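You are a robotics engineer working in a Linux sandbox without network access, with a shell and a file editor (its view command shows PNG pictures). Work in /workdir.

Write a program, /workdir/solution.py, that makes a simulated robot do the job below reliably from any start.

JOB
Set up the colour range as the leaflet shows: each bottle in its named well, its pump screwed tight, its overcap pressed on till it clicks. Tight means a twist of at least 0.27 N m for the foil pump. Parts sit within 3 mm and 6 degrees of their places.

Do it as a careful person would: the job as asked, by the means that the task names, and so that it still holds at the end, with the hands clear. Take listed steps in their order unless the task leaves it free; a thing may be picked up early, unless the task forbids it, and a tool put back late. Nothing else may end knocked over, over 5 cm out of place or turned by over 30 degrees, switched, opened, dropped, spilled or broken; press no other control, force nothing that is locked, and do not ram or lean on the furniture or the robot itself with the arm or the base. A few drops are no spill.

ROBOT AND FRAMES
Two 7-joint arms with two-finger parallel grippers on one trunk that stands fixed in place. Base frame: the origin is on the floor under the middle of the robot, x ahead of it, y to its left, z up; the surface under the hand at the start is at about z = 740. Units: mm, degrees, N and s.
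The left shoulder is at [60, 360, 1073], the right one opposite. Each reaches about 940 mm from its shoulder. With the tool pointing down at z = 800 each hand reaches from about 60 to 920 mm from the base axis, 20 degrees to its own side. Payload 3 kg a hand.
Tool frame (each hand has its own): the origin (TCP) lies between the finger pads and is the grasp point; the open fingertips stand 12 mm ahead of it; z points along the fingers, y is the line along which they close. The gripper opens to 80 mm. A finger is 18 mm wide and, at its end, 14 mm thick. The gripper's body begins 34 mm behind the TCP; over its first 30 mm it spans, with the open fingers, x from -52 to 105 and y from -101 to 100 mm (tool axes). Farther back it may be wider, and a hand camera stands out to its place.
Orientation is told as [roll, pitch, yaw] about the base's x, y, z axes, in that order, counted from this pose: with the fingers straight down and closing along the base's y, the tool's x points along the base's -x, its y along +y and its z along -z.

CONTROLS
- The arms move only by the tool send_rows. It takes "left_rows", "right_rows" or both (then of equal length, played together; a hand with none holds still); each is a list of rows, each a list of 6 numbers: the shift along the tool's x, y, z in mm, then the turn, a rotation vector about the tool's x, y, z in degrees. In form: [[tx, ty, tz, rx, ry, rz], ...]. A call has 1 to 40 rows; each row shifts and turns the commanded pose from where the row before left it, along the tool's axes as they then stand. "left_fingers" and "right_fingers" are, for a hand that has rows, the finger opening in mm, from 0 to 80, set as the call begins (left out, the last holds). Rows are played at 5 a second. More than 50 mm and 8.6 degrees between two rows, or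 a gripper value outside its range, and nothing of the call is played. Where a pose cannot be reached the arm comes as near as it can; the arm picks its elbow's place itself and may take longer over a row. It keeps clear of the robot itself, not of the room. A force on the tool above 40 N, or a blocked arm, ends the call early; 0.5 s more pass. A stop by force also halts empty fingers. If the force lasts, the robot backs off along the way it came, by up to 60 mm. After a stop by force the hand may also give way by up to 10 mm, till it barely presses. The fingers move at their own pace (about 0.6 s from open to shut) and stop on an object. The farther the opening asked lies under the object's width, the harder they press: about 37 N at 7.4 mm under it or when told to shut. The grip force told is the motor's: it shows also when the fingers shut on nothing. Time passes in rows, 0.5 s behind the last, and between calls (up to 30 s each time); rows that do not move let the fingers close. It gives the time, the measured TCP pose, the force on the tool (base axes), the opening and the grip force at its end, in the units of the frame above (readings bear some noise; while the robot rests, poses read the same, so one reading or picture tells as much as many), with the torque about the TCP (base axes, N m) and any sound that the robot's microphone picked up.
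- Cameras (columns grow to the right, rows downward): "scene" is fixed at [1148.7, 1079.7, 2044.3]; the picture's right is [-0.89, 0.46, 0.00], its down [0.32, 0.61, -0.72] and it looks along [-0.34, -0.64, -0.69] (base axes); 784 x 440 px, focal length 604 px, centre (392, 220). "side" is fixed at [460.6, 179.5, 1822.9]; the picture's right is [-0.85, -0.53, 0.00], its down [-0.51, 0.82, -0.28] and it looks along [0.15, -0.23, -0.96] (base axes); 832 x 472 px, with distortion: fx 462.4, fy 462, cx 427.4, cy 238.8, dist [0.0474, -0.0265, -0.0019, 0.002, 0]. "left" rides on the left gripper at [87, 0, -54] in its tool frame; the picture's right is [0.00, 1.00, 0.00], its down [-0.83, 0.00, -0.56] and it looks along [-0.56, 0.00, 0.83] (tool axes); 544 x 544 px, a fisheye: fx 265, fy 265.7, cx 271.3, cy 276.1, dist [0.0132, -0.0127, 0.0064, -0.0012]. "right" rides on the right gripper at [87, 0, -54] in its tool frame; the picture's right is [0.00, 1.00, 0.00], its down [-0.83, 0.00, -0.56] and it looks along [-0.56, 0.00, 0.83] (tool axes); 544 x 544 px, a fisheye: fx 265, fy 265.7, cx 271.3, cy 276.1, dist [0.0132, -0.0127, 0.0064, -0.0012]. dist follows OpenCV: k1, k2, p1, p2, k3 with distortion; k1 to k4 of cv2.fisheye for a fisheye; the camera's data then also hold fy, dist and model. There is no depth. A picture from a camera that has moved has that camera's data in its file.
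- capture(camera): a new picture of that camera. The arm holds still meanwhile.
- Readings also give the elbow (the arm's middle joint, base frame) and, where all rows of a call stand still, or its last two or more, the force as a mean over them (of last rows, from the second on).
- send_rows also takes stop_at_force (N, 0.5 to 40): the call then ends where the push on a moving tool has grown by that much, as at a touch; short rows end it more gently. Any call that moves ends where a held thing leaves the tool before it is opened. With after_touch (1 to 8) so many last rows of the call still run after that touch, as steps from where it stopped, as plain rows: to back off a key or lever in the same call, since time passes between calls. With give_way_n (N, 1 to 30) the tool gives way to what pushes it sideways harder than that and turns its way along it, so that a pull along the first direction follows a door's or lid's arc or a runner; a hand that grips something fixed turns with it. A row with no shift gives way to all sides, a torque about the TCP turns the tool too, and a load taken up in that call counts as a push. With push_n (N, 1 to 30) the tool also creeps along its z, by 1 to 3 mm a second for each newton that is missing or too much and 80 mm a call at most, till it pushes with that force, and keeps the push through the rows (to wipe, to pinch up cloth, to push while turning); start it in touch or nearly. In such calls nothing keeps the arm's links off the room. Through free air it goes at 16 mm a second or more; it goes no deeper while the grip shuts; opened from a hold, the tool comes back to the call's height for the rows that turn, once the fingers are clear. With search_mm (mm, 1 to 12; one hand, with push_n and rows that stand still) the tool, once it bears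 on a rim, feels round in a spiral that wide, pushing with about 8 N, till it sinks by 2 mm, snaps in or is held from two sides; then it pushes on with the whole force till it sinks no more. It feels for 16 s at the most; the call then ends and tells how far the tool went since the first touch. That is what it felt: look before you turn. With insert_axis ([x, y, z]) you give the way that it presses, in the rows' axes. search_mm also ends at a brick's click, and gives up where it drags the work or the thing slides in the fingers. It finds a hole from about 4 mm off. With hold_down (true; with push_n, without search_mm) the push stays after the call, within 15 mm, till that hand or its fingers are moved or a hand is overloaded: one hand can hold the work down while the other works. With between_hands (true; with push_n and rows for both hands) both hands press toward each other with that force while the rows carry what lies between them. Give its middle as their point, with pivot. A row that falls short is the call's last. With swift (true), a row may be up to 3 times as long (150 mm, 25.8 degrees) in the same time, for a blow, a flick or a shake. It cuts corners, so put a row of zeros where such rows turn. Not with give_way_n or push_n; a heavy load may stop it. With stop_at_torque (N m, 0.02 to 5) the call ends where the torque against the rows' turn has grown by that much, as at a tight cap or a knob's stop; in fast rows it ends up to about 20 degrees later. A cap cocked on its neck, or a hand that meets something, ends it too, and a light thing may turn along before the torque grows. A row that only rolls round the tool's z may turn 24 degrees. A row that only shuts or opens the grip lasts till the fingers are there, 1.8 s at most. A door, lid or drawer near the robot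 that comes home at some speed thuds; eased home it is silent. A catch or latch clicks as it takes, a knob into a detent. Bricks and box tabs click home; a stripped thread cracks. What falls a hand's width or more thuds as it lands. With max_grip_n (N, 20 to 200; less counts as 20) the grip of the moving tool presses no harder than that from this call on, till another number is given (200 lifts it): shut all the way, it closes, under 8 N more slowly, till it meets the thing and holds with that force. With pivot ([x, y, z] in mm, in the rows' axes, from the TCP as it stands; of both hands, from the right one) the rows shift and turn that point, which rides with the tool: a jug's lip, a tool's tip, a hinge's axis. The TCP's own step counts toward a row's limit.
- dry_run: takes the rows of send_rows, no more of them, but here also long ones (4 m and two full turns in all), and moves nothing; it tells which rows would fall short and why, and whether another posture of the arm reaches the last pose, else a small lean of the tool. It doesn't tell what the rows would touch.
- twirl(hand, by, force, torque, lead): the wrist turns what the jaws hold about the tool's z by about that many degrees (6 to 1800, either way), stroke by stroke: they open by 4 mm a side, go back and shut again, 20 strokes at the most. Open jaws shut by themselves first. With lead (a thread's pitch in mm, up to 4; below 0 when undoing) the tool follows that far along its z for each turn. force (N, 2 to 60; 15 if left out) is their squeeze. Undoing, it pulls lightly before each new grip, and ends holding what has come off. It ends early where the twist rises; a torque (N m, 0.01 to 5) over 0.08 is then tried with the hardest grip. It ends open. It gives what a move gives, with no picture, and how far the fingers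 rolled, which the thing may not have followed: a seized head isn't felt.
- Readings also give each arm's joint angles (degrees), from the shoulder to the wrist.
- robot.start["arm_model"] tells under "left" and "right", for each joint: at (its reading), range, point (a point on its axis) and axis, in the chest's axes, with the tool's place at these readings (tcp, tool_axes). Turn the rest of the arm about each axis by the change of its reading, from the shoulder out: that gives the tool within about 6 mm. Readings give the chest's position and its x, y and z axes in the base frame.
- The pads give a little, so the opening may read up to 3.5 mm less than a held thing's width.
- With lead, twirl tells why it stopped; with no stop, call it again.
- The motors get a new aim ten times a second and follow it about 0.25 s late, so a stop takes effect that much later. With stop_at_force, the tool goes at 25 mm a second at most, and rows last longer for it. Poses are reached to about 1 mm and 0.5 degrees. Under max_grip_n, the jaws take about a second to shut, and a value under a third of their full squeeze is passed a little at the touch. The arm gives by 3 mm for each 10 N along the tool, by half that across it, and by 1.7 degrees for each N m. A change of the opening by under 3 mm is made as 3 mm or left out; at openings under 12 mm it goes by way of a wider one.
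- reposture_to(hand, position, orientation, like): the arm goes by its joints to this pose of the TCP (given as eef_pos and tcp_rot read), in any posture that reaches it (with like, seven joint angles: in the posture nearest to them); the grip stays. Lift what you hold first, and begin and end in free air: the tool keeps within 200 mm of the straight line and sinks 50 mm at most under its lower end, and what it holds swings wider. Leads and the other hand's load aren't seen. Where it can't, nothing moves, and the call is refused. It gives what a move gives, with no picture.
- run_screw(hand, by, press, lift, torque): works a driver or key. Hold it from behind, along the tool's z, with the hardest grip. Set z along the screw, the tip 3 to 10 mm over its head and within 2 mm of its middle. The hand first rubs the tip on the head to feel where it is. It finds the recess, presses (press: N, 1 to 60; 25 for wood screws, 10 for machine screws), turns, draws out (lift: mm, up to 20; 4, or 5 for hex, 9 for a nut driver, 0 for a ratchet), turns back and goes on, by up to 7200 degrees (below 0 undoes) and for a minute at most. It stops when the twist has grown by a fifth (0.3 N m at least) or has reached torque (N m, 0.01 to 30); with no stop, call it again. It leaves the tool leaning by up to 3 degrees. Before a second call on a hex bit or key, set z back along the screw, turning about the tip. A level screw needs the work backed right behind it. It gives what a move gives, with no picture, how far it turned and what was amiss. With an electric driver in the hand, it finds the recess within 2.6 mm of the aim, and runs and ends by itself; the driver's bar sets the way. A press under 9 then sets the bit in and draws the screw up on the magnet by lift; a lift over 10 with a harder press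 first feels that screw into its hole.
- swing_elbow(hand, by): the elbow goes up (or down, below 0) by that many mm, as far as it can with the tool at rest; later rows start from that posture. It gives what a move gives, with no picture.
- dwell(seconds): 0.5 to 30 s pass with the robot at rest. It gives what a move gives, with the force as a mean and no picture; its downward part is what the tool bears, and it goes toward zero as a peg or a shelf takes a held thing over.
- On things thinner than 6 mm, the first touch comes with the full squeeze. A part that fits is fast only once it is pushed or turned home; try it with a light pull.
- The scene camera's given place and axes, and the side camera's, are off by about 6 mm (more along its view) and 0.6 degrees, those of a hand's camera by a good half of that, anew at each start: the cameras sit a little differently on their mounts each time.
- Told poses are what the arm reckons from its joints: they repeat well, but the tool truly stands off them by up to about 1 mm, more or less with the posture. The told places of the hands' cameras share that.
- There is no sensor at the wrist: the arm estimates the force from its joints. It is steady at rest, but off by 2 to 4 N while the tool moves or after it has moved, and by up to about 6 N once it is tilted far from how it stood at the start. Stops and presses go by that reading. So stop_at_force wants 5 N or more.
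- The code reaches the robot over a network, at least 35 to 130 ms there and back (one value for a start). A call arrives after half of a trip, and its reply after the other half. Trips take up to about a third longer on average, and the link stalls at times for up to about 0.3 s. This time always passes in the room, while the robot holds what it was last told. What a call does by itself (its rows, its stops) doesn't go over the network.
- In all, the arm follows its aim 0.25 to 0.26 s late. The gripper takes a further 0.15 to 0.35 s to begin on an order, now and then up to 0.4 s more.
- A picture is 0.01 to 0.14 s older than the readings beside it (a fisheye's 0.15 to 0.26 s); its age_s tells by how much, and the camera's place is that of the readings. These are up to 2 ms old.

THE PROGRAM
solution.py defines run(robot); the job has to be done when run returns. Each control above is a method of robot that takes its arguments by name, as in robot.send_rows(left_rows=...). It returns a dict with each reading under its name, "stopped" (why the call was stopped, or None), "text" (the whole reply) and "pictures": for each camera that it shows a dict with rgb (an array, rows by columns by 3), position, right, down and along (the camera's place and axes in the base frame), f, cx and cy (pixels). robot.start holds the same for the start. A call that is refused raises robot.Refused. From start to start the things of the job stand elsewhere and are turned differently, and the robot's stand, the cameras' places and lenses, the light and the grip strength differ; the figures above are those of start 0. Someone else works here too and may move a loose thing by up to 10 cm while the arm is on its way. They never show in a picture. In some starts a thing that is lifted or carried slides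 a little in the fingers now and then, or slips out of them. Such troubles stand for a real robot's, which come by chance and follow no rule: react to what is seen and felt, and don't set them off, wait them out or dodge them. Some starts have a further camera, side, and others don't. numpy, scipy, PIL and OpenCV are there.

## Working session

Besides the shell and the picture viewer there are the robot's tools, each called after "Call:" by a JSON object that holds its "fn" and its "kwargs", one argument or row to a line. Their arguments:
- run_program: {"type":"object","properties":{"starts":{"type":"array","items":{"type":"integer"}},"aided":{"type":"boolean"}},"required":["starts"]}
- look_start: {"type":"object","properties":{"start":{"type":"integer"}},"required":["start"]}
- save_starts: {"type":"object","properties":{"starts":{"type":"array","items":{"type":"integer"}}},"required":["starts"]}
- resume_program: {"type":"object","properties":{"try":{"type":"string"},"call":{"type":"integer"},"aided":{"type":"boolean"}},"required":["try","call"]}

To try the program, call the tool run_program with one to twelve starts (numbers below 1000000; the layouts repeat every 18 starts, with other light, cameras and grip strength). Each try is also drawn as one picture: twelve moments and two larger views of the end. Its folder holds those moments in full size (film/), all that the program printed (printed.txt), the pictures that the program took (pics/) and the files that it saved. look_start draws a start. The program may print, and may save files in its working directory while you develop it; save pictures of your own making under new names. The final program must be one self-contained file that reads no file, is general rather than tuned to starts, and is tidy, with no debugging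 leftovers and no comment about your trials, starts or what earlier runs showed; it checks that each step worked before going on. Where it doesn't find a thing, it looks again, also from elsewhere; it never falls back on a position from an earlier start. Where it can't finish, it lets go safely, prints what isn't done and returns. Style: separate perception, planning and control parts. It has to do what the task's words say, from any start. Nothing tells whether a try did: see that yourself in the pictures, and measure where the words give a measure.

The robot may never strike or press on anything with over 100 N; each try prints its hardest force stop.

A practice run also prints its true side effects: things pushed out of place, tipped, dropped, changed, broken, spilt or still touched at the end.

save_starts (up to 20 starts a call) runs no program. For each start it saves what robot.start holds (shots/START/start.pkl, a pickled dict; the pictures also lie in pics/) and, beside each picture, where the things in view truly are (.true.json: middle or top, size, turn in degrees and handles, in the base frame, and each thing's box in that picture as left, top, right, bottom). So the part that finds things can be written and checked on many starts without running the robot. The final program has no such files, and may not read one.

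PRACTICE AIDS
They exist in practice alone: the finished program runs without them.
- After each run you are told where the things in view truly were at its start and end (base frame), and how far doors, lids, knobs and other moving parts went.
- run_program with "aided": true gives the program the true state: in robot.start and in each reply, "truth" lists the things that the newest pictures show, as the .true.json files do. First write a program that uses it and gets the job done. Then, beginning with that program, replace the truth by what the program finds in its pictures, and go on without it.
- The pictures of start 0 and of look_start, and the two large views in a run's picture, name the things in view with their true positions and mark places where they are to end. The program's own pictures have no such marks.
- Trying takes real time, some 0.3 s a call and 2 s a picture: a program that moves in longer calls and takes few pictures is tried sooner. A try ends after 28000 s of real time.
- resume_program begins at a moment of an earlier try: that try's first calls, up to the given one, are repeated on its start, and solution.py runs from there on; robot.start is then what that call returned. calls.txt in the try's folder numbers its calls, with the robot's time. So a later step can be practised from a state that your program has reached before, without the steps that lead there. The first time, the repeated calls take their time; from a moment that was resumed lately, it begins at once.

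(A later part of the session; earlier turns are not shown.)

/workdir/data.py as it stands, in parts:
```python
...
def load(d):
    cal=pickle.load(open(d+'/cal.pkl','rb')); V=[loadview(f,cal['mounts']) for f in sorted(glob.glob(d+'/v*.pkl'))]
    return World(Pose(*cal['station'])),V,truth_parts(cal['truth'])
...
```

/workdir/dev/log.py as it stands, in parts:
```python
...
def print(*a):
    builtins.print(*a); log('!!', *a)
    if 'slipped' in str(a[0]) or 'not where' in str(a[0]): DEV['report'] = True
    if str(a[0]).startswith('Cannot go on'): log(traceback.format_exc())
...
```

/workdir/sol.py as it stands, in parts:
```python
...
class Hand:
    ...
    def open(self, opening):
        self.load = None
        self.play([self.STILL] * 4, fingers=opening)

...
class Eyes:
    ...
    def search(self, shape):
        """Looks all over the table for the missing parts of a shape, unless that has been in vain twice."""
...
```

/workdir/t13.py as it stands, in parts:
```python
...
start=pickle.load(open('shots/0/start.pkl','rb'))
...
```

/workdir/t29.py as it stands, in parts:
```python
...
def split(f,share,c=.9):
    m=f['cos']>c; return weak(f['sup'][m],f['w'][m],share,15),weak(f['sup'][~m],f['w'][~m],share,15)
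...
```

```bash
cd /workdir && cat src/b2_parts.py src/b2b_contour.py src/b4_looks.py
```

```text
# Circles on each shape that show as edges: place along the axis, radius, and the way its face looks (0: any).
RIMS = {"bottle": ((0.5, 18.2, -1), (125, 10.8, 0)),
        "pump": ((0, 13.5, -1), (21, 13.2, 1), (44, 7.8, 1)),
        "overcap": ((0, 11.4, 0), (28, 11.2, 0))}
MEDIUM, SOFT = 1.1, 1.7     # how much the pictures are blurred, in pixels


def outline(shape, feet, axes, eye, spacing):
    """The edges that the shape shows to the eye at each of many poses: points, tangents and weights."""
    feet, axes = feet[:, None], axes[:, None]
    depth = dot(feet - eye, axes)
    offset = feet - eye - depth[..., None] * axes
    away, distance = unit(offset), np.linalg.norm(offset, axis=-1) + 1e-6
    sideways = np.cross(axes, away)
    pieces = []
    for a, b, ra, rb in shape.sections:
        count = max(1, round((b - a) / spacing * (0.4 if ra < 3 else 1)))
        share = (np.arange(count) + 0.5) / count
        along, radius, slope = a + share * (b - a), ra + share * (rb - ra), (rb - ra) / (b - a)
        cosine = (slope * (depth + along) - radius) / distance
        sine = np.sqrt(np.clip(1 - cosine ** 2, 0, 1))
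        weight = np.minimum(1, 3 * sine) * np.minimum(1, 1.5 * distance / np.hypot(distance, depth + along))
        for sign in (1, -1):
            out = np.clip(cosine, -1, 1)[..., None] * away + sign * sine[..., None] * sideways
            pieces.append((feet + along[:, None] * axes + radius[:, None] * out, axes + slope * out, weight))
    for along, radius, facing in RIMS.get(shape.name, ()):
        count = max(6, round(math.tau * radius / spacing))
        angle = (np.arange(count) + 0.5) * math.tau / count
        out = np.cos(angle)[:, None] * away + np.sin(angle)[:, None] * sideways
        wall_shows = distance * np.cos(angle) + radius < 0
        face_shows = (facing or along - shape.top / 2) * (depth + along) < 0
        weight = np.where(wall_shows != face_shows, 1.0, 0.4 * (face_shows | (facing == 0)))
        pieces.append((feet + along * axes + radius * out, np.cross(axes, out), weight))
    return [np.concatenate(piece, 1) for piece in zip(*pieces)]


def supports(shape, feet, axes, views, spacing=5.0, blur=SOFT):
    """For each pose and each point of the outline: how well the views bear it out, and how much they weigh."""
    axes = np.broadcast_to(axes, feet.shape)
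    middles = feet + axes * shape.top / 2
    count = outline(shape, feet[:1], axes[:1], np.zeros(3), spacing)[2].shape[1]
    total, weight = np.zeros((len(feet), count)), np.full((len(feet), count), 0.3)
    for view in views:
        distance = np.linalg.norm(middles - view.pose.p, axis=1)
        near = np.flatnonzero(distance < 470)
        near = near[view.sees(view.project(middles[near]))]
        if len(near):
            points, tangents, weights = outline(shape, feet[near], axes[near], view.pose.p, spacing)
            support, seen = view.support(points, tangents, blur)
            weights = weights * seen * np.minimum(300 / distance[near, None], 3) ** 2
            total[near] += weights * np.maximum(support, -0.15)
            weight[near] += weights
    return total / weight, weight


def evidence(*arguments, **options):
    """How well the views bear out a shape at each pose, from about 0 to 1."""
    support, weight = supports(*arguments, **options)
    return (support * weight).sum(1) / weight.sum(1)


def climb(score, start, spans, rounds=4, count=5):
    """The best point of ever finer grids round the start, and its score."""
    best, spans = np.array(start, float), np.array(spans, float)
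    for _ in range(rounds):
        points = best + grid(*(np.linspace(-span, span, count if span else 1) for span in spans))
        scores = score(points)
        best, spans = points[scores.argmax()], spans * 0.55
    return best, scores.max()


def resting(world, shape, lying, places):
    """Feet and axes of parts at rest; each row of places is the middle's x and y, and the axis's bearing.

    A lying part bridges the ground's steps: it bears on one point before its point of balance and on one behind it.
    """
    middles = np.c_[places[:, :2], np.zeros(len(places))]
    if not lying:
        return middles + world.ground(middles)[:, None] * UP, np.tile(UP, (len(places), 1))
    axes, balance = heading(places[:, 2]), np.mean(shape.widest[:2])
    bearers = [np.linspace((a + 2, ra), (b - 2, rb), 2 + 4 * (b - a > 50)) for a, b, ra, rb in shape.sections]
    along, radius = np.vstack(bearers + [[(balance - 1, shape.radius), (balance + 1, shape.radius)]]).T
    heights = world.ground(middles[:, None] + (along[:, None] - shape.top / 2) * axes[:, None]) + radius
    rear, front = np.nonzero((along[:, None] < balance) & (along > balance))
    slopes = (heights[:, front] - heights[:, rear]) / (along[front] - along[rear])
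    levels = heights[:, rear] + slopes * (balance - along[rear])
    slope, level = (values[np.arange(len(places)), levels.argmax(1), None] for values in (slopes, levels))
    tilted = unit(axes + slope * UP)
    return middles + (balance - shape.top / 2) * axes + level * UP - balance * tilted, tilted


def at_rest(world, shape, lying, place):
    (foot,), (axis,) = resting(world, shape, lying, np.array([place], float))
    return Part(shape, foot, axis)


def peaks(scores, size, count):
    """Indices of the highest local maxima."""
    tops = np.argwhere(scores == ndimage.maximum_filter(scores, size))
    return tops[np.argsort(-scores[tuple(tops.T)])[:count]]


def candidates(world, shape, lying, views, area):
    """Rough places (x, y, bearing) within an area of the station where the views suggest such a part."""
    cell = 3.5
    xs, ys = np.arange(area.x0, area.x1, cell), np.arange(area.y0, area.y1, cell)
    local = grid(xs, ys, [0])
    spots = world.station.outer(local)
    free = TABLE.holds(local) & ~WALLS[0].holds(local, 35) & ~RACK.holds(local) & ~world.under_leaflet(spots)
    for part in world.parts:
        free &= part.distance(spots) > part.shape.radius
    if not lying:
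        scores = np.zeros(len(spots))
        scores[free] = evidence(shape, *resting(world, shape, False, spots[free]), views, shape.top / 5, SOFT)
        return spots.reshape(len(xs), len(ys), 3)[tuple(peaks(scores.reshape(len(xs), -1), 9, 14).T)]
    # A lying part shows as two parallel edges: score thin slices of its longest section, then add them up along it.
    a, b, radius, _ = max(shape.sections, key=lambda section: section[1] - section[0])
    piece = Shape("slice", ((-1, 1, radius, radius),))
    middles = spots[free] * [1, 1, 0] + (world.ground(spots[free]) + shape.radius)[:, None] * UP
    bearings = np.arange(0, 180, 7.5 if b - a > 50 else 15)
    maps, sides = [], np.zeros((len(spots), 2), np.float32)
    for angle in bearings:
        sides[free] = supports(piece, middles, heading(angle) @ world.station.R.T, views, blur=SOFT)[0]
        steps = np.linspace(-0.45, 0.45, 21)[:, None] * (b - a) / cell * heading(angle)[:2]
        kernel = np.histogram2d(*steps.T, bins=[np.arange(-15.5, 16)] * 2)[0] / len(steps)
        maps.append(cv2.filter2D(sides.reshape(len(xs), len(ys), 2), -1, kernel).min(-1))
    k, i, j = peaks(np.array(maps), (3, 5, 5), 400).T
    flips, slides = grid((0, 180), np.linspace(-0.3, 0.3, 9) * (b - a) + (shape.top - a - b) / 2).T
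    angles = bearings[k, None] + flips + bearing(world.station.R[:, 0])
    places = np.dstack([(spots[i * len(ys) + j, None] + heading(angles) * slides[:, None])[..., :2], angles])
    scores = evidence(shape, *resting(world, shape, True, places.reshape(-1, 3)), views, 9, SOFT).reshape(len(k), -1)
    places, chosen = places[np.arange(len(k)), scores.argmax(1)], []
    for place in places[np.argsort(-scores.max(1))]:
        if sum(np.linalg.norm(place[:2] - other[:2]) < 15 for other in chosen) < 2:
            chosen.append(place)
    return chosen[:24]


def find_parts(world, shape, lying, views, area):
    """The tracings of parts, not yet known, that the views suggest to lie or to stand in the area."""
    def score(places):
        return evidence(shape, *resting(world, shape, lying, places), views, 9, SOFT)

    places = [climb(score, place, [5, 5, (25 if shape is CAP else 7) * lying], 3)[0]
              for place in candidates(world, shape, lying, views, area)]
    found = [refit(at_rest(world, shape, lying, place), views, 3.0, world.parts) for place in places]
    return [tracing for tracing in found if not world.knows(tracing.part)]


def white_spots(world, views, area):
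    """Places over an area of the station that look, from all sides, like a small white thing such as a pump's head."""
    axes = np.arange(area.x0, area.x1, 5.0), np.arange(area.y0, area.y1, 5.0), np.arange(TABLE.top + 8, 175, 5.0)
    spots = world.station.outer(grid(*axes))
    total, count = np.zeros(len(spots)), np.zeros(len(spots))
    for view in views:
        distance = np.linalg.norm(spots - view.pose.p, axis=1)
        near = np.flatnonzero((distance > 130) & (distance < 450))
        white, pixels = np.log(view.rgb.min(2) + np.float32(20)), view.project(spots[near])
        standing_out = np.clip(cv2.GaussianBlur(white, (0, 0), 3) - cv2.GaussianBlur(white, (0, 0), 12), -0.1, 0.3)
        total[near] += view.sees(pixels) * view.sample(standing_out, pixels)
        count[near] += view.sees(pixels)
    scores = (total / (count + 1) * (count > 1) * (spots[:, 2] > world.ground(spots) + 4)).reshape(*map(len, axes))
    tops = tuple(peaks(scores, 5, 150).T)
    spots = spots.reshape(*scores.shape, 3)[tops][scores[tops] > 0]
    known = [part.point(part.shape.top - 12) for part in world.parts]
    return [spot for spot in spots[~world.under_leaflet(spots)] if all(np.linalg.norm(spot - top) > 18 for top in known)]


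def find_leaning_pumps(world, views, area):
    """The tracings of pumps, not yet known, that the views suggest to point any way at all."""
    rise = np.linspace(-0.5, 1, 300)[:, None]
    axes = np.sqrt(1 - rise ** 2) * heading(np.arange(len(rise)) * 137.5) + rise * UP
    guesses = []
    for spot in white_spots(world, views, area)[:30]:
        feet = spot - 33 * axes
        scores = evidence(PUMP._replace(sections=PUMP.sections[1:]), feet, axes, views)
        scores[(feet + PUMP.bottom * axes)[:, 2] < world.station.p[2] + TABLE.top - 15] = -1
        guesses.append((scores.max(), Part(PUMP, feet[scores.argmax()], axes[scores.argmax()])))
    found = [refit_freely(pump, views, world.parts) for _, pump in sorted(guesses, key=lambda guess: -guess[0])[:6]]
    return [tracing for tracing in found if len(tracing.traces) > 1 and not world.knows(tracing.part)]


# The exact profile of each shape, as corners (place along the axis, radius). The bent end of a pump's tube is left out.
PROFILES = {
    BOTTLE: np.array([(0, 0), (0, 14.5), (0.9, 16.7), (2.4, 17.8), (4.5, 18.2), (95, 18.2), (99, 17.6), (102, 16),
                      (104.5, 13.6), (106, 10.8), (125, 10.8), (125, 8.8), (124, 8.8)]),
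    PUMP: np.array([(-55, 1.9), (0, 1.9), (0, 13.3), (20, 13.3), (20, 9.7), (29.5, 9.7), (29.5, 7.7),
                    (44.5, 7.7), (44.5, 0)]),
    CAP: np.array([(1, 10.3), (0, 10.3), (0, 11.4), (28, 11.4), (28, 0)])}


def hides(part, points, eye):
    """Whether the part's body lies between each point and the eye."""
    sight = points[:, None] + unit(eye - points)[:, None] * np.geomspace(1.5, 250, 34)[:, None] - part.foot
    along = sight @ part.axis
    profile = PROFILES[part.shape][{BOTTLE: slice(1, -2), PUMP: slice(-1), CAP: slice(2, -1)}[part.shape]]
    radius = np.interp(along, *profile.T, left=0, right=0)
    return (np.linalg.norm(sight - along[..., None] * part.axis, axis=-1) < radius - 0.3).any(1)


def contour(part, eye, spacing):
    """The edges that the part shows to the eye: points, the short step along the edge at each, and weights."""
    profile = PROFILES[part.shape]
    axes = frame(part.axis, eye - part.foot + 1e-3 * across(part.axis))
    distance, _, height = (eye - part.foot) @ axes
    spans = np.diff(profile, axis=0)
    normals = unit(spans[:, ::-1] * [-1, 1])    # along the axis, and away from it

    def facing(face, along, radius, cosine):
        return normals[face, 0] * (height - along) + normals[face, 1] * (distance * cosine - radius)

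    def place(along, radius, angle):
        return np.stack([radius * np.cos(angle), radius * np.sin(angle), along + 0 * angle], -1)

    pieces = []
    for face, span in enumerate(spans):
        along, radius = profile[face]
        if face:
            count = math.ceil(math.tau * radius / spacing)
            angle = (np.arange(count) + 0.5) * math.tau / count
            fronts = sum(facing(f, along, radius, np.cos(angle)) > 0 for f in (face - 1, face))
            crease = 0.5 * (normals[face - 1] @ normals[face] < 0.3)
            weight = np.choose(fronts, [crease * (part.shape is CAP), 1.0, crease])
            pieces.append((place(along, radius, angle), place(0, math.tau * radius / count, angle + math.pi / 2), weight))
        cosine = -facing(face, along, radius, 0) / (normals[face, 1] * distance + 1e-9)
        if abs(cosine) < 1:
            count = math.ceil(np.linalg.norm(span) / spacing)
            along, radius = (profile[face] + span * (np.arange(count)[:, None] + 0.5) / count).T
            for angle in np.outer([1, -1], np.full(count, math.acos(cosine))):
                pieces.append((place(along, radius, angle), place(*span / count, angle), np.ones(count)))
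    points, steps, weights = (np.concatenate(piece) for piece in zip(*pieces))
    points, steps = points @ axes.T + part.foot, steps @ axes.T
    shown = (weights > 0) & ((part.shape is CAP) | ~hides(part, points, eye))
    return points[shown], steps[shown], weights[shown]


class Tracing:
    """A part's contour in some views, to score small moves of it. Other parts hide it, and so does a floor."""

    def __init__(self, part, views, others=(), floor=-np.inf):
        self.part, self.traces = part, []
        for view in views:
            distance = np.linalg.norm(part.middle - view.pose.p)
            if distance > 470:
                continue
            points, steps, weights = contour(part, view.pose.p, max(1.5, distance / 90))
            pixels = view.project(points)
            shown = view.sees(pixels) & (points[:, 2] > floor)
            for other in [*others, *view.loads]:
                if other is not part and angle_between(other.middle - view.pose.p, part.middle - view.pose.p) < 40:
                    shown &= ~hides(other, points, view.pose.p)
            weights = weights * np.linalg.norm(view.project(points + steps) - pixels, axis=1) * min(1, 200 / distance)
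            if shown.sum() > 10:
                self.traces.append((view, points[shown], unit(steps[shown]), weights[shown]))
        self.weights = np.concatenate([[30.0]] + [trace[3] for trace in self.traces])

    def _supports(self, moves, blur):
        supports = [view.support(moves.outer(points), tangents @ np.swapaxes(moves.R, 1, 2), blur)[0]
                    for view, points, tangents, _ in self.traces]
        return np.concatenate([np.zeros((len(moves.p), 1))] + supports, 1).clip(-0.15)

    def score(self, moves, blur):
        """How well the views bear the contour out after each of the rigid moves, from about 0 to 1."""
        return self._supports(moves, blur) @ self.weights / self.weights.sum()

    def _weaker(self, chosen):
        """The mean support along the weaker part of the chosen edges."""
        support = self._supports(Pose(np.zeros((1, 3)), np.eye(3)[None]), MEDIUM)[0]
        support, weights = support[np.r_[True, chosen]], self.weights[np.r_[True, chosen]]
        weights[0] *= max(0.5, np.mean(np.r_[True, chosen]))
        order = np.argsort(support)
        weaker = order[np.cumsum(weights[order]) - weights[order] < 0.7 * weights.sum()]
        return np.average(support[weaker], weights=weights[weaker])

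    @cached_property
    def certainty(self):
        """How well the views bear out a part that is known, from about 0 to 1; a stray edge or two cannot fake it."""
        return self._weaker(np.ones(len(self.weights) - 1, bool))

    @cached_property
    def proof(self):
        """The same for a part that is sought. Of a plain cylinder, the sides and the ends both have to show."""
        if self.part.shape is PUMP:
            return self.certainty
        tangents = np.vstack([np.zeros((0, 3))] + [trace[2] for trace in self.traces])
        sides = np.abs(tangents @ self.part.axis) > 0.9
        return math.sqrt(max(self._weaker(sides), 0) * max(self._weaker(~sides), 0))


def distinct(tracings):
    """The tracings, the best proved first, without those that overlap a better one."""
    kept = []
    for tracing in sorted(tracings, key=lambda tracing: -tracing.proof):
        if not any(tracing.part.overlaps(other.part) for other in kept):
            kept.append(tracing)
    return kept


def moves_about(pivot, shifts, axis, angles):
    R = turn(axis, angles)
    return Pose(pivot + shifts - R @ pivot, R)


def refit(part, views, reach, others=(), floor=-np.inf):
    """The part's tracing once it is shifted at its own height, and swung if it lies, to where the views show it."""
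    others = [other for other in others if other is not part]
    swing = min(16, reach * (3 if part.shape is CAP else 1)) * part.lying
    for blur, spans, count in ((SOFT, [reach, reach, swing], 9 if reach > 3 else 5), (MEDIUM, [1.2, 1.2, swing / 4], 5)):
        tracing = Tracing(part, views, others, floor)

        def moves(x):
            return moves_about(part.middle, x * [1, 1, 0], UP, x[:, 2])

        best, _ = climb(lambda x: tracing.score(moves(x), blur), [0, 0, 0], spans, 2, count)
        part = part.carried_by(moves(best[None]).at(0))
    return Tracing(part, views, others, floor)


def refit_freely(part, views, others):
    """The part's tracing once it is shifted and tilted in any way, as it may be if it leans on something."""
    others = [other for other in others if other is not part]
    for blur, shift, tilt in ((SOFT, 4.0, 8.0), (MEDIUM, 1.2, 2.5)):
        tracing, sideways = Tracing(part, views, others), frame(part.axis, across(part.axis)).T[:2]

        def moves(x):
            return moves_about(part.middle, x[:, :3], x[:, 3:] @ sideways, np.linalg.norm(x[:, 3:], axis=1))

        best, _ = climb(lambda x: tracing.score(moves(x), blur), np.zeros(5), [shift] * 3 + [tilt] * 2, 4, 3)
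        part = part.carried_by(moves(best[None]).at(0))
    return Tracing(part, views, others)


def refit_stack(well, views, others, floor):
    """How far what stands in a well is to be shifted, as the views show it; and then the certainty of its top part."""
    tracings = [Tracing(part, views, others, floor) for part in well.parts]
    shares = np.array([tracing.weights.sum() for tracing in tracings])

    def score(shifts, blur):
        moves = moves_about(well.floor, shifts, UP, np.zeros(len(shifts)))
        astray = np.linalg.norm(well.parts[0].foot + shifts - well.floor, axis=1) - WELL_PLAY
        return shares @ [tracing.score(moves, blur) for tracing in tracings] / shares.sum() - \
            0.005 * dot(shifts, shifts) - np.maximum(astray, 0)

    shift, _ = climb(lambda shifts: score(shifts, SOFT), [0, 0, 0], [3.5, 3.5, 0], 1, 9)
    shift, _ = climb(lambda shifts: score(shifts, MEDIUM), shift, [1, 1, 0], 3)
    top = well.parts[-1]
    rest = [other for other in others if other is not top]
    return shift, Tracing(replace(top, foot=top.foot + shift), views, rest, floor).certainty


def refit_held(held, views):
    """A held part, slid and swung between the fingers to where the views show it; and the certainty gained by that.

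    It is taken to slide downward rather than sideways.
    """
    closing = np.array([0.0, 1.0, 0.0])
    down = unit(-views[-1].tool.R[2] * [1, 0, 1])
    views = [view.from_tool() for view in views]
    before = Tracing(held, views).certainty

    def moves(x):
        return moves_about(np.zeros(3), x[:, :2] @ [down, np.cross(closing, down)], closing, x[:, 2])

    for blur, spans, count in ((SOFT, [13, 9, 16], 19), (MEDIUM, [1.5, 1, 1.5], 5)):
        tracing = Tracing(held, views)
        best, _ = climb(lambda x: tracing.score(moves(x), blur) - np.abs(x) @ [0.003, 0.025, 0.006], [0, 0, 0], spans, 2, count)
        held = held.carried_by(moves(best[None]).at(0))
    return held, Tracing(held, views).certainty - before


# Each bottle's look against the plinth's white: how milky it is, and how much redder than blue.
TINTS = {"black": (0.07, 0.05), "white": (0.62, 0.0), "blue": (0.26, -0.7), "amber": (0.06, 0.5), "clear": (0.36, 0.0)}


def white_point(world, views):
    spots = world.station.outer(grid([27], np.linspace(-155, 155, 15), [0]))
    pixels = [view.project(spots) for view in views]
    return np.median(np.vstack([view.sample(view.rgb, at)[view.sees(at)] for view, at in zip(views, pixels)]), 0)


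def tint_misfit(bottle, views, white):
    """How unlike each colour of the range the bottle looks."""
    colours = []
    for view in views:
        sideways = unit(np.cross(bottle.axis, bottle.middle - view.pose.p))
        pixels = view.project(bottle.point(np.linspace(10, 80, 8))[:, None] + np.outer([-9, -4, 4, 9], sideways))
        if np.linalg.norm(bottle.middle - view.pose.p) < 470:
            colours.append(view.sample(view.rgb, pixels)[view.sees(pixels)] / white)
    red, _, blue = np.vstack(colours).T
    milky = np.quantile(np.minimum(red, blue) - 1.5 * np.maximum(red - blue, 0), 0.35)
    redness = math.log(np.median(red) / np.median(blue))
    return np.array([(3 * (max(milky, 0.05) - m)) ** 2 + (2 * (redness - r)) ** 2 for m, r in map(TINTS.get, WELL_NAMES)])


def name_bottles(world):
    """Shares out the colours that are not yet in the wells among the loose bottles. Once all are named, the names stay."""
    bottles = world.all_loose(BOTTLE)
    free = [i for i, well in enumerate(world.wells) if not well.has(BOTTLE)]
    if bottles:
        for row, column in zip(*linear_sum_assignment([bottle.tints[free] for bottle in bottles])):
            bottles[row].colour = WELL_NAMES[free[column]]
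            if not world.missing(BOTTLE):
                bottles[row].tints = 100.0 * (np.array(WELL_NAMES) != bottles[row].colour)


def openness(cap, view):
    """How much more of the ground shows through an overcap's far end than through its two walls; and how far to trust it."""
    ray = cap.middle - view.pose.p
    onward = cap.axis * np.sign(dot(ray, cap.axis))
    sideways = unit(np.cross(onward, ray))
    below = np.cross(sideways, onward)
    below *= np.sign(dot(below, ray))
    spread = np.linspace(-7.5, 7.5, 11)[:, None, None]
    chord, depth = cap.middle + 13.5 * onward + spread * sideways, np.sqrt(10.3 ** 2 - spread ** 2) * below
    around = cap.middle + 11 * onward + 16 * heading(np.linspace(-110, 110, 24)) @ frame(ray, onward).T
    smooth = cv2.GaussianBlur(view.rgb.astype(np.float32), (0, 0), 0.7)
    mouth, wall, ground = (view.sample(smooth, view.project(points)) for points in (
        chord + depth * np.linspace(-0.3, 0.55, 4)[:, None], chord + depth - onward * np.linspace(2.5, 6, 4)[:, None], around))
    veil = np.median(wall, (0, 1)) - np.median(ground, 0)
    contrast = max(veil @ veil, 25.0 ** 2)
    clutter = np.ptp(np.quantile(ground @ veil, [0.1, 0.9])) / contrast
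    return np.clip(np.median((wall - mouth).mean(1) @ veil) / contrast, -0.1, 0.4), 1 / (1 + clutter ** 2)


def foot_is_open(cap, views):
    """Above 0 if a lying overcap's foot looks like its open end, below 0 if its top does."""
    vote = 0.0
    for view in views:
        ray = cap.middle - view.pose.p
        slant = dot(unit(ray), cap.axis)
        if 0.2 < abs(slant) < 0.62 and np.linalg.norm(ray) < 330 and view.sees(view.project(cap.hulls()[0])).all():
            share, trust = openness(cap, view)
            vote -= np.sign(slant) * trust * (share - 0.15)
    return vote
```

```bash
cd /workdir && ls runs | tail -8; cd runs/034_start113 2>/dev/null && ls | grep -v '^v[0-9]' | head; grep -nE "^>|!!|vote|falls" log.txt | cut -c1-170 | sed -n '1,200p' | grep -n -m3 -B8 -A3 "refused"; cat ../../dev/log.py
```

```text
033_start110
033_start111
034_start112
034_start113
034_start114
034_start115
034_start116
034_start117
calls.txt
film
film.png
log.txt
pics
printed.txt
solution.py
33-277:>>> pick T(amber bottle@[874.4, 298.0, 758.7]ax[1.0, -0.06, 0.0] -> [529.9, -20.1, 768.7] left phi 90 cost 9.6)
34-291:>>> put_down bottle@[529.9, -20.1, 768.7]ax[0.0, 1.0, 0.0]
35-303:>> pick T(amber bottle@[529.9, -20.1, 768.7]ax[0.0, 1.0, 0.0] -> [704.9, -94.0, 820.5] right phi -52 cost 1.7)
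36-318:>> insert amber
37-328:>>> let_stand amber
38-333:> stand_bottle clear
39-334:>> pick T(clear bottle@[709.9, 316.0, 812.5]ax[0.0, 0.0, 1.0] -> [704.9, -158.0, 820.5] left phi -30 cost 1.1)
40-349:>> insert clear
41:353:!! reposture_to was refused: it found no way there; nothing moved; trying anew
42-354:> refuge clear bottle@[29.3, 0.0, 51.2]ax[-0.5, 0.0, -0.87]
43-355:> put_down bottle@[589.8, 159.9, 812.5]ax[0.0, 0.0, 1.0]
44:358:!! reposture_to was refused: it found no way there; nothing moved; trying anew
45-359:> refuge clear bottle@[29.3, 0.0, 51.2]ax[-0.5, 0.0, -0.87]
46-360:> put_down bottle@[589.8, 159.9, 812.5]ax[0.0, 0.0, 1.0]
47:363:!! reposture_to was refused: it found no way there; nothing moved; trying anew
48-364:> refuge clear bottle@[29.3, 0.0, 51.2]ax[-0.5, 0.0, -0.87]
49-365:> put_down bottle@[589.8, 159.9, 812.5]ax[0.0, 0.0, 1.0]
50-368:!! reposture_to was refused: it found no way there; nothing moved; trying anew


# ---------------- development aids (not part of the final file)
import pickle, json, time, traceback, builtins, functools
from PIL import Image
np.set_printoptions(precision=1, suppress=True, linewidth=220)
def log(*a):
    with open('log.txt', 'a') as f: f.write(' '.join(str(x) for x in a) + '\n')
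DEV = {'n': 0, 'calls': 0, 'truth': None, 'stack': []}
SH = {'display bottle': BOTTLE, 'foil pump': PUMP, 'pump overcap': CAP}
def r1(x): return np.round(np.asarray(x, float), 1).tolist()
def near_truth(point, shape=None, T=None):
    T = [t for t in (T or DEV['truth'] or []) if t['name'] in SH and shape in (None, SH[t['name']])]
    return min(T, key=lambda t: np.linalg.norm(np.array(t['centre']) - point), default=None)
def centre(part): return part.point((part.shape.top + part.shape.bottom) / 2 - 7 * (part.shape is PUMP))
def versus(part):
    t = near_truth(centre(part), part.shape)
    return '' if t is None else f"true-err {r1(centre(part) - t['centre'])} tilt {t['tilt']} yaw {t['yaw']}"
_call = Link.call
def _logged(self, control, **kw):
    r = _call(self, control, **kw); DEV['calls'] += 1
    DEV['truth'] = r.get('truth') or DEV['truth']
    side = kw.get('hand') or ('left' if 'left_rows' in kw else 'right' if 'right_rows' in kw else None)
    known = ('time', 'left_', 'right_', 'chest', 'left j', 'right j')
    extra = [x[:150] for x in r['text'].split('\n') if x and not x.startswith(known + ('stops so far',))]
    if side:
        opts = {k.split('_')[-1]: v for k, v in kw.items() if not k.endswith('rows') and k not in ('hand', 'position', 'orientation', 'like')}
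        hand = DEV['job'].arms.hands[side]; more = ''
        if hand.load is not None: more = versus(hand.load.carried_by(hand.pose))
        elif 'screw' in DEV['stack'] and DEV['truth']:
            p, b = near_truth(hand.pose.p - 55 * UP, PUMP), near_truth(hand.pose.p - 65 * UP, BOTTLE)
            if p and b: more = f"pump {p['centre']} bottle {b['centre'][:2]} yaw {b['yaw']} tilt {b['tilt']} rel {(b['yaw'] - p['yaw']) % 360}"
        log('  ', DEV['calls'], side[0], control if control != 'send_rows' else len(kw[side + '_rows']), opts or '', 't', r['time'], 'p', r[side + '_eef_pos'], 'r', np.array(r[side + '_tcp_rot']).round(), 'q7', round(r[side + '_joint angles'][6]),
            'F', r[side + '_ft_force'], 'Tz', r[side + '_torque'][2], 'w', r[side + '_width'], 'g', r[side + '_grip_force'], more, extra or '')
    elif extra: log('  ', DEV['calls'], control, extra)
    return r
Link.call = _logged
def _saved(self):
    if DEV['n'] >= DEV.get('budget', 330): raise KeyError('picture budget spent')
    self.rest(); r = self.link.robot.capture(camera=self.side); p = r['pictures'][self.side]; DEV['n'] += 1; DEV['calls'] += 1
    DEV['truth'] = r.get('truth') or DEV['truth']; job = DEV['job']
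    rec = {k: v for k, v in p.items() if k != 'rgb'}
    rec.update(side=self.side, tool=tuple(self.pose), width=self.width, truth=DEV['truth'], mounts=job.eyes.mounts, station=job.world and tuple(job.world.station),
               load=self.load and (self.load.shape.name, self.load.foot, self.load.axis), tag=tuple(DEV['stack']), call=DEV['calls'],
               parts=job.world and [(q.shape.name, q.foot.copy(), q.axis.copy(), q.colour) for q in job.world.parts])
    pickle.dump(rec, open(f"v{DEV['n']:03d}.pkl", 'wb')); Image.fromarray(p['rgb']).save(f"v{DEV['n']:03d}.png")
    log('   pic', DEV['n'], self.side)
    return p
Hand.picture = _saved
_can = Hand.can_follow
def _can_logged(self, path, last):
    ok = _can(self, path, last); DEV['calls'] += 1
    if not ok: log('   dry run falls short', self.side, r1(last.p))
    return ok
Hand.can_follow = _can_logged
def brief(x):
    if isinstance(x, Part): return f"{x}@{r1(x.middle)}ax{np.round(x.axis, 2).tolist()}"
    if isinstance(x, Transfer):
        g = x.grip.held; return f"T({brief(x.part)} -> {r1(x.goal.middle)} {x.pick.side} phi {np.degrees(np.arctan2(g.axis[0], -g.axis[2])) if abs(g.axis[1]) < .5 else 999:.0f} cost {x.cost:.1f})"
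    if isinstance(x, Well): return x.name
    if isinstance(x, Shape): return x.name
    if isinstance(x, Exception): return repr(x)
    return ''
def traced(cls, *names):
    for name in names:
        def wrap(f, name=name):
            @functools.wraps(f)
            def g(self, *a, **k):
                log('>' * (len(DEV['stack']) + 1), name, *filter(None, map(brief, a))); DEV['stack'].append(name)
                try: return f(self, *a, **k)
                finally: DEV['stack'].pop()
            return g
        setattr(cls, name, wrap(getattr(cls, name)))
traced(Job, 'stand_bottle', 'fit_pump', 'fit_cap', 'lay_aside')
traced(Skills, 'pick', 'put_down', 'insert', 'work_in', 'let_stand', 'screw', 'press')
traced(Eyes, 'survey', 'orient', 'search_near', 'inspect')
_note = Eyes.note
def _noted(self, *a):
    DEV['stack'].append('note')
    try: return _note(self, *a)
    finally: DEV['stack'].pop()
Eyes.note = _noted
traced(Handling, 'refuge')
_stack = refit_stack
def refit_stack(well, views, others, floor):
    s, q = _stack(well, views, others, floor); b = well.parts[0]
    log('   stack', well.name, len(well.parts), 'moved', r1(s[:2]), 'q %.2f' % q, versus(replace(b, foot=b.foot + s))); return s, q
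_held = refit_held
def refit_held(held, views):
    h, g = _held(held, views); tool = views[-1].tool
    log('   held', held.shape.name, 'gain %.2f' % g, 'moved', r1(centre(h) - centre(held)), 'swung %.1f' % angle_between(h.axis, held.axis), 'before', versus(held.carried_by(tool)), 'after', versus(h.carried_by(tool))[:28]); return h, g
_fit = Eyes.fit
def _fit_logged(self, part, views, reach):
    t = _fit(self, part, views, reach); f = t.part
    if t.proof > 0.02 or DEV['stack'][-1:] != ['note']: log('   refit', brief(f), 'moved', r1(f.middle - part.middle), 'q %.2f proof %.2f' % (t.certainty, t.proof), versus(f))
    return t
Eyes.fit = _fit_logged
_find = find_parts
def find_parts(world, shape, lying, views, area):
    found = _find(world, shape, lying, views, area); log('   find', shape.name, lying, len(views), [(r1(t.part.middle[:2]), round(float(t.proof), 2)) for t in distinct(found)[:world.missing(shape) + 2]]); return found
_open = foot_is_open
def foot_is_open(cap, views):
    v = _open(cap, views); t = near_truth(cap.middle, CAP)
    log('   vote %.2f' % v, len(views), '' if t is None else 'truth says %+d' % -np.sign(heading(t['yaw']) @ cap.axis)); return v
def print(*a):
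    builtins.print(*a); log('!!', *a)
    if 'slipped' in str(a[0]) or 'not where' in str(a[0]): DEV['report'] = True
    if str(a[0]).startswith('Cannot go on'): log(traceback.format_exc())
_elbow = Planner.elbow_up
def _elbow_logged(self, side, pose, now):
    q = _elbow(self, side, pose, now)
    if q is not None: log('   elbow_up', side, np.degrees(now).round(), '->', np.degrees(q).round())
    return q
Planner.elbow_up = _elbow_logged
_leaf = locate_leaflet
def locate_leaflet(station, views):
    l = _leaf(station, views); log('   station', r1(station.p), 'leaflet', l and (r1(station.inner(l.p)), r1(bearing(l.R[:, 0])))); return l
_above = Arms.go_above
def _above_logged(self, stop, opening=None):
    h = _above(self, stop, opening); log('   above', h.side, 'q', np.degrees(h.joints).round(), 'elbow', h._reading('elbow'), 'cost %.1f' % stop.cost); return h
Arms.go_above = _above_logged
_init = Job.__init__
def _init_logged(self, robot): DEV['job'] = self; DEV['truth'] = robot.start.get('truth'); _init(self, robot)
Job.__init__ = _init_logged
_run = run
def run(robot):
    t0 = time.time()
    try: _run(robot)
    except Exception: log(traceback.format_exc()); builtins.print('crashed', traceback.format_exc()[-300:])
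    log('end; real', round(time.time() - t0), 'pics', DEV['n'], 'calls', DEV['calls'])
_near = Eyes.search_near
def _near_logged(self, point):
    try: return _near(self, point)
    finally:
        for t in DEV['truth'] or []:
            if t['name'] in SH and all(np.linalg.norm(centre(p) - t['centre']) > 6 for p in self.world.parts if p.shape is SH[t['name']]):
                log('!! UNFOUND', t['name'], t['centre'], 'local', r1(self.world.station.inner(np.array(t['centre']))), 'tilt', t['tilt'], 'yaw', t['yaw'], t['foot_top_z'])
Eyes.search_near = _near_logged
_add = World.add
def _add_logged(self, part):
    if 'survey' not in DEV['stack']: log('!! found', brief(part), 'local', r1(self.station.inner(part.middle)), versus(part))
    return _add(self, part)
World.add = _add_logged
```

```bash
cd /workdir/runs/034_start113; sed -n '333,356p' log.txt | cut -c1-260; grep -n "elbow_up" ../03*/log.txt | cut -c1-200 | awk -F: '{print $1}' | uniq -c; grep -h "elbow_up" ../03[0-3]*/log.txt | sort -u | head -30
```

```text
> stand_bottle clear
>> pick T(clear bottle@[709.9, 316.0, 812.5]ax[0.0, 0.0, 1.0] -> [704.9, -158.0, 820.5] left phi -30 cost 1.1)
   327 r 3  t 439.5 p [705.2, -93.3, 970.9] r [  0. -52.  90.] q7 -104 F [-0.1, -0.5, 0.6] Tz 0.14 w 41.6 g 0.2  
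   328 r 18  t 443.7 p [330.0, -430.2, 1189.7] r [ 0. -0. -0.] q7 -30 F [0.3, -1.9, 0.1] Tz -0.01 w 41.6 g 0.0  
   330 l 17 {'fingers': 42.0} t 448.0 p [710.8, 315.5, 929.8] r [ -0. -30. -60.] q7 -59 F [-1.0, -0.5, 1.9] Tz 0.0 w 41.8 g 0.0  
   above left q [ 126.  -40. -123.  115.  -11.   28.  -59.] elbow [255.0, 511.0, 1287.0] cost 0.0
   pic 66 left
   refit clear bottle@[709.5, 315.8, 812.5]ax[0.0, 0.0, 1.0] moved [-0.3, -0.2, 0.0] q 0.17 proof 0.16 true-err [-0.5, -0.2, 0.5] tilt 0 yaw 37.0
   333 l 3  t 450.7 p [709.8, 315.3, 901.2] r [ -0. -30. -60.] q7 -59 F [-1.3, -0.4, 1.6] Tz -0.12 w 41.8 g 0.1  
   pic 67 left
   refit clear bottle@[710.1, 315.7, 812.5]ax[0.0, 0.0, 1.0] moved [0.6, -0.1, 0.0] q 0.28 proof 0.28 true-err [0.1, -0.3, 0.5] tilt 0 yaw 37.0
   336 l 1  t 453.0 p [710.0, 315.3, 897.1] r [ -0. -30. -60.] q7 -59 F [-1.3, -1.0, 0.5] Tz -0.12 w 41.8 g 0.0  
   337 l 7 {'force': 7.0} t 455.0 p [709.9, 315.4, 871.3] r [ -0. -30. -60.] q7 -59 F [-0.9, -1.9, 0.2] Tz 0.16 w 41.8 g 0.0  
   338 l 4 {'n': 20.0, 'fingers': 0.0} t 457.7 p [710.2, 316.2, 871.5] r [  0. -30. -60.] q7 -58 F [-0.4, -1.7, 1.4] Tz 0.01 w 21.8 g 20.7  
   339 l 4 {'n': 200.0, 'fingers': 0.0} t 459.1 p [710.2, 316.2, 871.5] r [  0. -30. -60.] q7 -58 F [-0.4, -1.6, 1.2] Tz 0.01 w 21.6 g 34.9  
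   340 l 2  t 460.1 p [710.1, 316.2, 891.2] r [  0. -30. -60.] q7 -58 F [-0.2, -1.6, -1.1] Tz -0.16 w 21.6 g 34.0 true-err [0.4, 0.3, 0.2] tilt 0 yaw 37.0 
>> insert clear
   elbow_up left [ 129.  -43. -126.  116.  -14.   24.  -58.] -> [  37.   35.  -41.  110.   71.   49. -109.]
   341 l 9  t 462.6 p [710.3, 316.1, 1076.4] r [  0. -30. -60.] q7 -57 F [-1.0, -0.7, 0.1] Tz -0.09 w 21.6 g 34.2 true-err [0.6, 0.2, 0.4] tilt 0 yaw 37.0 
   elbow_up left [ 114.  -29. -107.  110.   -4.   44.  -57.] -> [ 25.  13. -28. 108.  41.  53. -85.]
!! reposture_to was refused: it found no way there; nothing moved; trying anew
> refuge clear bottle@[29.3, 0.0, 51.2]ax[-0.5, 0.0, -0.87]
> put_down bottle@[589.8, 159.9, 812.5]ax[0.0, 0.0, 1.0]
   elbow_up left [ 114.  -29. -107.  110.   -4.   44.  -57.] -> [ 25.  13. -28. 108.  41.  53. -85.]
      6 ../030_start36/log.txt
      6 ../030_start37/log.txt
      2 ../030_start38/log.txt
      4 ../030_start40/log.txt
     24 ../030_start43/log.txt
     18 ../030_start46/log.txt
     17 ../030_start50/log.txt
      8 ../030_start52/log.txt
     18 ../031_start56/log.txt
     26 ../031_start58/log.txt
      5 ../031_start61/log.txt
     16 ../031_start63/log.txt
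     15 ../031_start66/log.txt
     14 ../031_start69/log.txt
      2 ../032_start73/log.txt
      2 ../032_start74/log.txt
      4 ../032_start75/log.txt
      2 ../032_start76/log.txt
      4 ../032_start80/log.txt
      2 ../032_start81/log.txt
      4 ../032_start83/log.txt
      4 ../033_start100/log.txt
      8 ../033_start101/log.txt
      4 ../033_start102/log.txt
      8 ../033_start103/log.txt
     10 ../033_start104/log.txt
     12 ../033_start105/log.txt
     14 ../033_start106/log.txt
     16 ../033_start107/log.txt
      4 ../033_start108/log.txt
      4 ../033_start109/log.txt
     20 ../033_start110/log.txt
     12 ../033_start111/log.txt
     14 ../034_start112/log.txt
     66 ../034_start113/log.txt
     16 ../034_start114/log.txt
     14 ../034_start115/log.txt
      8 ../034_start116/log.txt
     22 ../034_start117/log.txt
   elbow_up left [   4.   48.   50.  102.  -47.   51. -146.] -> [  31.   35.   18.  104.  -16.   41. -163.]
   elbow_up left [  -2.   40.   60.  100.  -40.   61. -150.] -> [  37.   24.   12.  102.   -6.   52. -169.]
   elbow_up left [  -3.   42.   37.   76.  -30.   87. -130.] -> [  19.   36.    5.   78.  -11.   83. -140.]
   elbow_up left [  -3.   44.   36.   79.  -31.   83. -129.] -> [  18.   39.    6.   80.  -12.   78. -139.]
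   elbow_up left [  -4.   29.   39.  106.  -18.   68. -168.] -> [  27.   23.    5.  107.   -2.   66. -179.]
   elbow_up left [  -4.   33.   40.   93.  -23.   63. -123.] -> [  24.   27.    6.   93.   -3.   60. -134.]
   elbow_up left [  -4.   34.   40.   94.  -24.   61. -122.] -> [  23.   28.    7.   94.   -4.   58. -134.]
   elbow_up left [  -5.   25.   41.  105.  -16.   73. -169.] -> [  29.   20.    3.  105.   -1.   71. -179.]
   elbow_up left [  1.  25.  36. 108. -22.  48.  32.] -> [ 29.  21.   5. 108.  -5.  46.  22.]
   elbow_up left [  2.  18.  39. 118.  -9.  41. -25.] -> [ 35.  14.   4. 118.   6.  41. -35.]
   elbow_up left [  24.   54.   45.   66.  -38.   70. -153.] -> [  43.   46.   12.   67.  -10.   65. -164.]
   elbow_up left [  25.   53.   45.   64.  -37.   72. -154.] -> [  44.   45.   12.   66.  -10.   67. -165.]
   elbow_up left [  31.   29.  -36.  101.   15.   56. -100.] -> [  4.  24.  -5. 101.  -2.  55. -89.]
   elbow_up left [  37.   24.  -41.  122.   45.   45. -111.] -> [   3.   18.   -6.  124.   28.   38. -100.]
   elbow_up left [  38.   25.  -42.  122.   46.   45. -111.] -> [  4.  19.  -6. 124.  28.  38. -99.]
   elbow_up left [  45.   18.  -37.  126.   -2.   31. -124.] -> [  14.   15.   -7.  125.  -19.   33. -112.]
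   elbow_up left [  49.   14.  -42.  124.   -5.   36. -123.] -> [  11.   10.   -4.  124.  -18.   38. -114.]
   elbow_up left [ -2.  58.  54.  80.   2.  54. -88.] -> [  20.   45.   20.   79.   36.   60. -105.]
   elbow_up left [ -23.   45.   45.   92.   18.   56. -103.] -> [   2.   36.   12.   90.   43.   65. -116.]
   elbow_up left [ -24.   41.   46.   91.   19.   60. -101.] -> [   3.   33.   10.   89.   43.   69. -113.]
   elbow_up left [ -27.   57.   52.   85.   24.   52. -104.] -> [  -5.   45.   18.   82.   55.   64. -117.]
   elbow_up left [ -3.  29.  37. 107. -22.  52. -31.] -> [ 25.  24.   7. 107.  -3.  49. -42.]
   elbow_up left [ -3.  55.  56.  79.   3.  57. -86.] -> [  21.   41.   18.   78.   37.   64. -103.]
   elbow_up left [ -30.   46.   55.   96.    4.   74. -115.] -> [   5.   32.   11.   95.   32.   81. -133.]
   elbow_up left [ -31.   29.   44.  125.  -36.   37. -124.] -> [  -0.   21.   13.  127.  -11.   31. -141.]
   elbow_up left [ -31.   43.   58.   95.    6.   78. -114.] -> [   6.   29.    9.   93.   34.   86. -131.]
   elbow_up left [ -35.   -3.   43.  150.    5.   56. -180.] -> [   8.   -2.   -0.  150.    2.   56. -178.]
   elbow_up left [ -35.  -18.   42.  146.   12.   72. -187.] -> [   5.  -13.    3.  147.    2.   70. -178.]
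   elbow_up left [ -35.  -18.   42.  146.   13.   72. -185.] -> [   5.  -13.    3.  147.    3.   70. -176.]
   elbow_up left [ -36.   -3.   44.  150.    5.   56. -178.] -> [   8.   -2.    0.  150.    2.   56. -176.]
```

```bash
cd /workdir; python - <<'E'
import pickle,numpy as np
s=pickle.load(open('shots/0/start.pkl','rb'))
print(s['arm_model']['left'])
E
cat jobsim.py
```

```text
{'at': [17.4, -12.06, 6.18, 125.53, 1.42, 66.45, 22.86], 'range': [[-164.0, 164.0], [-99.0, 99.0], [-164.0, 164.0], [6.0, 174.0], [-164.0, 164.0], [-33.0, 179.0], [-209.0, 119.0]], 'point': [[60.0, 360.0, 0.0], [60.0, 360.0, 0.0], [-3.0, 379.7, 309.0], [70.9, 347.3, 326.2], [424.8, 195.7, 248.4], [424.8, 195.7, 248.4], [505.9, 161.5, 141.4]], 'axis': [[0.0, 0.0, -1.0], [0.299, 0.9543, 0.0], [0.1993, -0.0625, -0.9779], [0.3977, 0.9173, 0.0225], [-0.8447, 0.3564, 0.3994], [0.3887, 0.9214, -0.0002], [-0.0001, 0.0003, 1.0]], 'slides': [False, False, False, False, False, False, False], 'tcp': [505.9, 161.5, 41.4], 'tool_axes': [[-1.0, 0.0002, -0.0001], [0.0002, 1.0, -0.0003], [0.0001, -0.0003, -1.0]]}
"""kinematic dry run of the whole job: planning + routes + code paths, no pictures"""
import sol,sys,time,pickle,traceback,copy
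from sol import *
import t13
import warnings; warnings.simplefilter('ignore'); np.set_printoptions(precision=1,suppress=True,linewidth=200)
LEAF=pickle.load(open('leaflets.pkl','rb'))
class Fake:
    class Refused(Exception): pass
    def __init__(s):
        s.start=dict(t13.start); s.r=dict(s.start); s.r['text']=''; s.r['stopped']=None; s.ch={k:Chain(s.start,k) for k in SIDES}; s.rows=0; s.calls=0; s.bad=0
        for c in s.ch.values(): c.low=c.low-c.MARGIN; c.high=c.high+c.MARGIN
        s.pose={k:Pose(np.array(s.r[k+'_eef_pos']),Rotation.from_euler('xyz',s.r[k+'_tcp_rot'],degrees=True).as_matrix()@Hand.DOWNWARD) for k in SIDES}
    def setp(s,k,p,R,q):
        s.pose[k]=Pose(p,R); s.r=dict(s.r); s.r[k+'_eef_pos']=p.tolist(); s.r[k+'_tcp_rot']=Rotation.from_matrix(R@Hand.DOWNWARD).as_euler('xyz',degrees=True).tolist(); s.r[k+'_joint angles']=np.degrees(q).tolist()
    def send_rows(s,**kw):
        k='left' if 'left_rows' in kw else 'right'; p,R=s.pose[k]; q=np.radians(s.r[k+'_joint angles']); s.calls+=1
        for row in kw[k+'_rows']:
            row=np.array(row); assert np.linalg.norm(row[:3])<=50 and np.linalg.norm(row[3:])<=(24 if abs(row[:5]).max()<1e-9 or abs(row[3:5]).max()<1e-9 else 8.6),row
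            p,R=p+R@row[:3],R@Rotation.from_rotvec(row[3:],degrees=True).as_matrix(); s.rows+=1
            if abs(row).max()>0:
                qq,m=s.ch[k]._descend(Pose(p[None],R[None]),q[None],6,False); q=qq[0]
                if m[0]>3: s.bad+=1
        s.setp(k,p,R,q); s.r['stopped']='torque' if 'stop_at_torque' in kw else None
        if k+'_fingers' in kw: s.r[k+'_width']=kw[k+'_fingers']; s.r[k+'_grip_force']=0
        return s.r
    def dwell(s,**kw): return s.r
    def dry_run(s,**kw): return {'text':''}
    def reposture_to(s,hand,position,orientation,like):
        s.setp(hand,np.array(position),Rotation.from_euler('xyz',orientation,degrees=True).as_matrix()@Hand.DOWNWARD,np.radians(like)); OUT.append('RP'); return s.r
OUT=[]
def sink(self,point):
    self.shift(point-self.aim.p); return 3.0 if sys._getframe(1).f_code.co_name in('lower','press','put_down') else 0.
Hand.sink=sink
def grasp(self,fit):
    r=self.link.readings; r[self.side+'_width']=fit.width; r[self.side+'_grip_force']=20; return True
Hand.grasp=grasp
def bear(self,*a): self.link.snaps+=1
Hand.bear_down=bear
Eyes.view=lambda s,h:1; Eyes.confirm=lambda *a:None; Eyes.measure=lambda *a:True; Eyes.check_grip=lambda *a:None
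sol.foot_is_open=lambda c,v:1.0 if len(v)>1 else 0.
_pick=Skills.pick
def pick(self,t):
    OUT.append(f"{t.part.shape.name[0]}{'*' if 'lay_aside' in [f.name for f in traceback.extract_stack()] else ''}[{t13.show(t).replace('phi ','').replace('cost ','').split(' pick')[0]}]"); return _pick(self,t)
Skills.pick=pick
sol.print=lambda *a:OUT.append('!!'+str(a[0]))
for s in map(int,sys.argv[1:]):
    OUT.clear(); t0=time.time(); f=Fake(); job=Job(f); w=t13.world_of(s)
    l=LEAF.get(s) if isinstance(LEAF,dict) else LEAF[s]
    w.leaflet=Pose(*l) if l is not None else Pose(w.station.outer([140.,0,-29.5]),np.eye(3))
    for p in w.loose: p.oriented=p.shape is not CAP
    job.eyes.get_bearings=lambda: setattr(job.arms,'world',w)
    try: job.work(); job.finish()
    except Exception: traceback.print_exc()
    print(s,' '.join(OUT),'rows',f.rows,'calls',f.calls,'bad',f.bad,'t',round(time.time()-t0),flush=True)
```

```bash
cd /workdir/runs/034_start113; grep -nE "above left|elbow_up" log.txt | sed -n '1,200p' | awk -F: '$1>230 && $1<356' | cut -c1-200; sed -n 303,308p log.txt | cut -c1-200; cd ..; grep -h "above" 03[0-4]*/log.txt | python3 -c "
import sys,re,numpy as np
Q=np.array([[float(x) for x in re.search(r'q \[([^]]*)\]',l).group(1).split()] for l in sys.stdin if ' q [' in l])
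print(len(Q), np.histogram(abs(Q[:,2]),[0,15,30,45,60,75,90,120,180]))
print(Q[abs(Q[:,2])>80][:20])
"; grep -l "refused" */log.txt
```

```text
281:   above left q [  15.   58.  -21.   52.   19.   73. -186.] elbow [364.9, 307.0, 1175.9] cost 1.1
295:   above left q [ 72.  44. -32. 107.  36.  40. -71.] elbow [184.0, 115.9, 1251.1] cost 1.3
338:   above left q [ 126.  -40. -123.  115.  -11.   28.  -59.] elbow [255.0, 511.0, 1287.0] cost 0.0
350:   elbow_up left [ 129.  -43. -126.  116.  -14.   24.  -58.] -> [  37.   35.  -41.  110.   71.   49. -109.]
352:   elbow_up left [ 114.  -29. -107.  110.   -4.   44.  -57.] -> [ 25.  13. -28. 108.  41.  53. -85.]
>> pick T(amber bottle@[529.9, -20.1, 768.7]ax[0.0, 1.0, 0.0] -> [704.9, -94.0, 820.5] right phi -52 cost 1.7)
   298 l 6  t 396.4 p [529.5, -53.1, 926.9] r [ -0.   0. -90.] q7 -65 F [0.3, -1.1, 0.8] Tz -0.2 w 47.8 g 0.0  
   299 l 21  t 401.3 p [329.9, 469.7, 1190.7] r [ 0. -0.  0.] q7 6 F [-0.1, -1.0, 0.9] Tz 0.06 w 47.8 g 0.1  
   301 r 21 {'fingers': 42.0} t 406.3 p [529.5, 38.3, 928.9] r [ 0. 38. 90.] q7 -30 F [2.6, -2.2, -0.3] Tz -0.24 w 42.0 g 0.1  
   above right q [ 37.  39.  15.  83. -32.  91. -30.] elbow [256.9, -186.0, 1266.9] cost 0.0
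   pic 61 right
5772 (array([3620, 1606,  420,   94,   28,    3,    0,    1]), array([  0,  15,  30,  45,  60,  75,  90, 120, 180]))
[[ -87.   44.   86.  146.    1.   21.  -83.]
 [ 126.  -40. -123.  115.  -11.   28.  -59.]]
017_start7/log.txt
034_start113/log.txt
```

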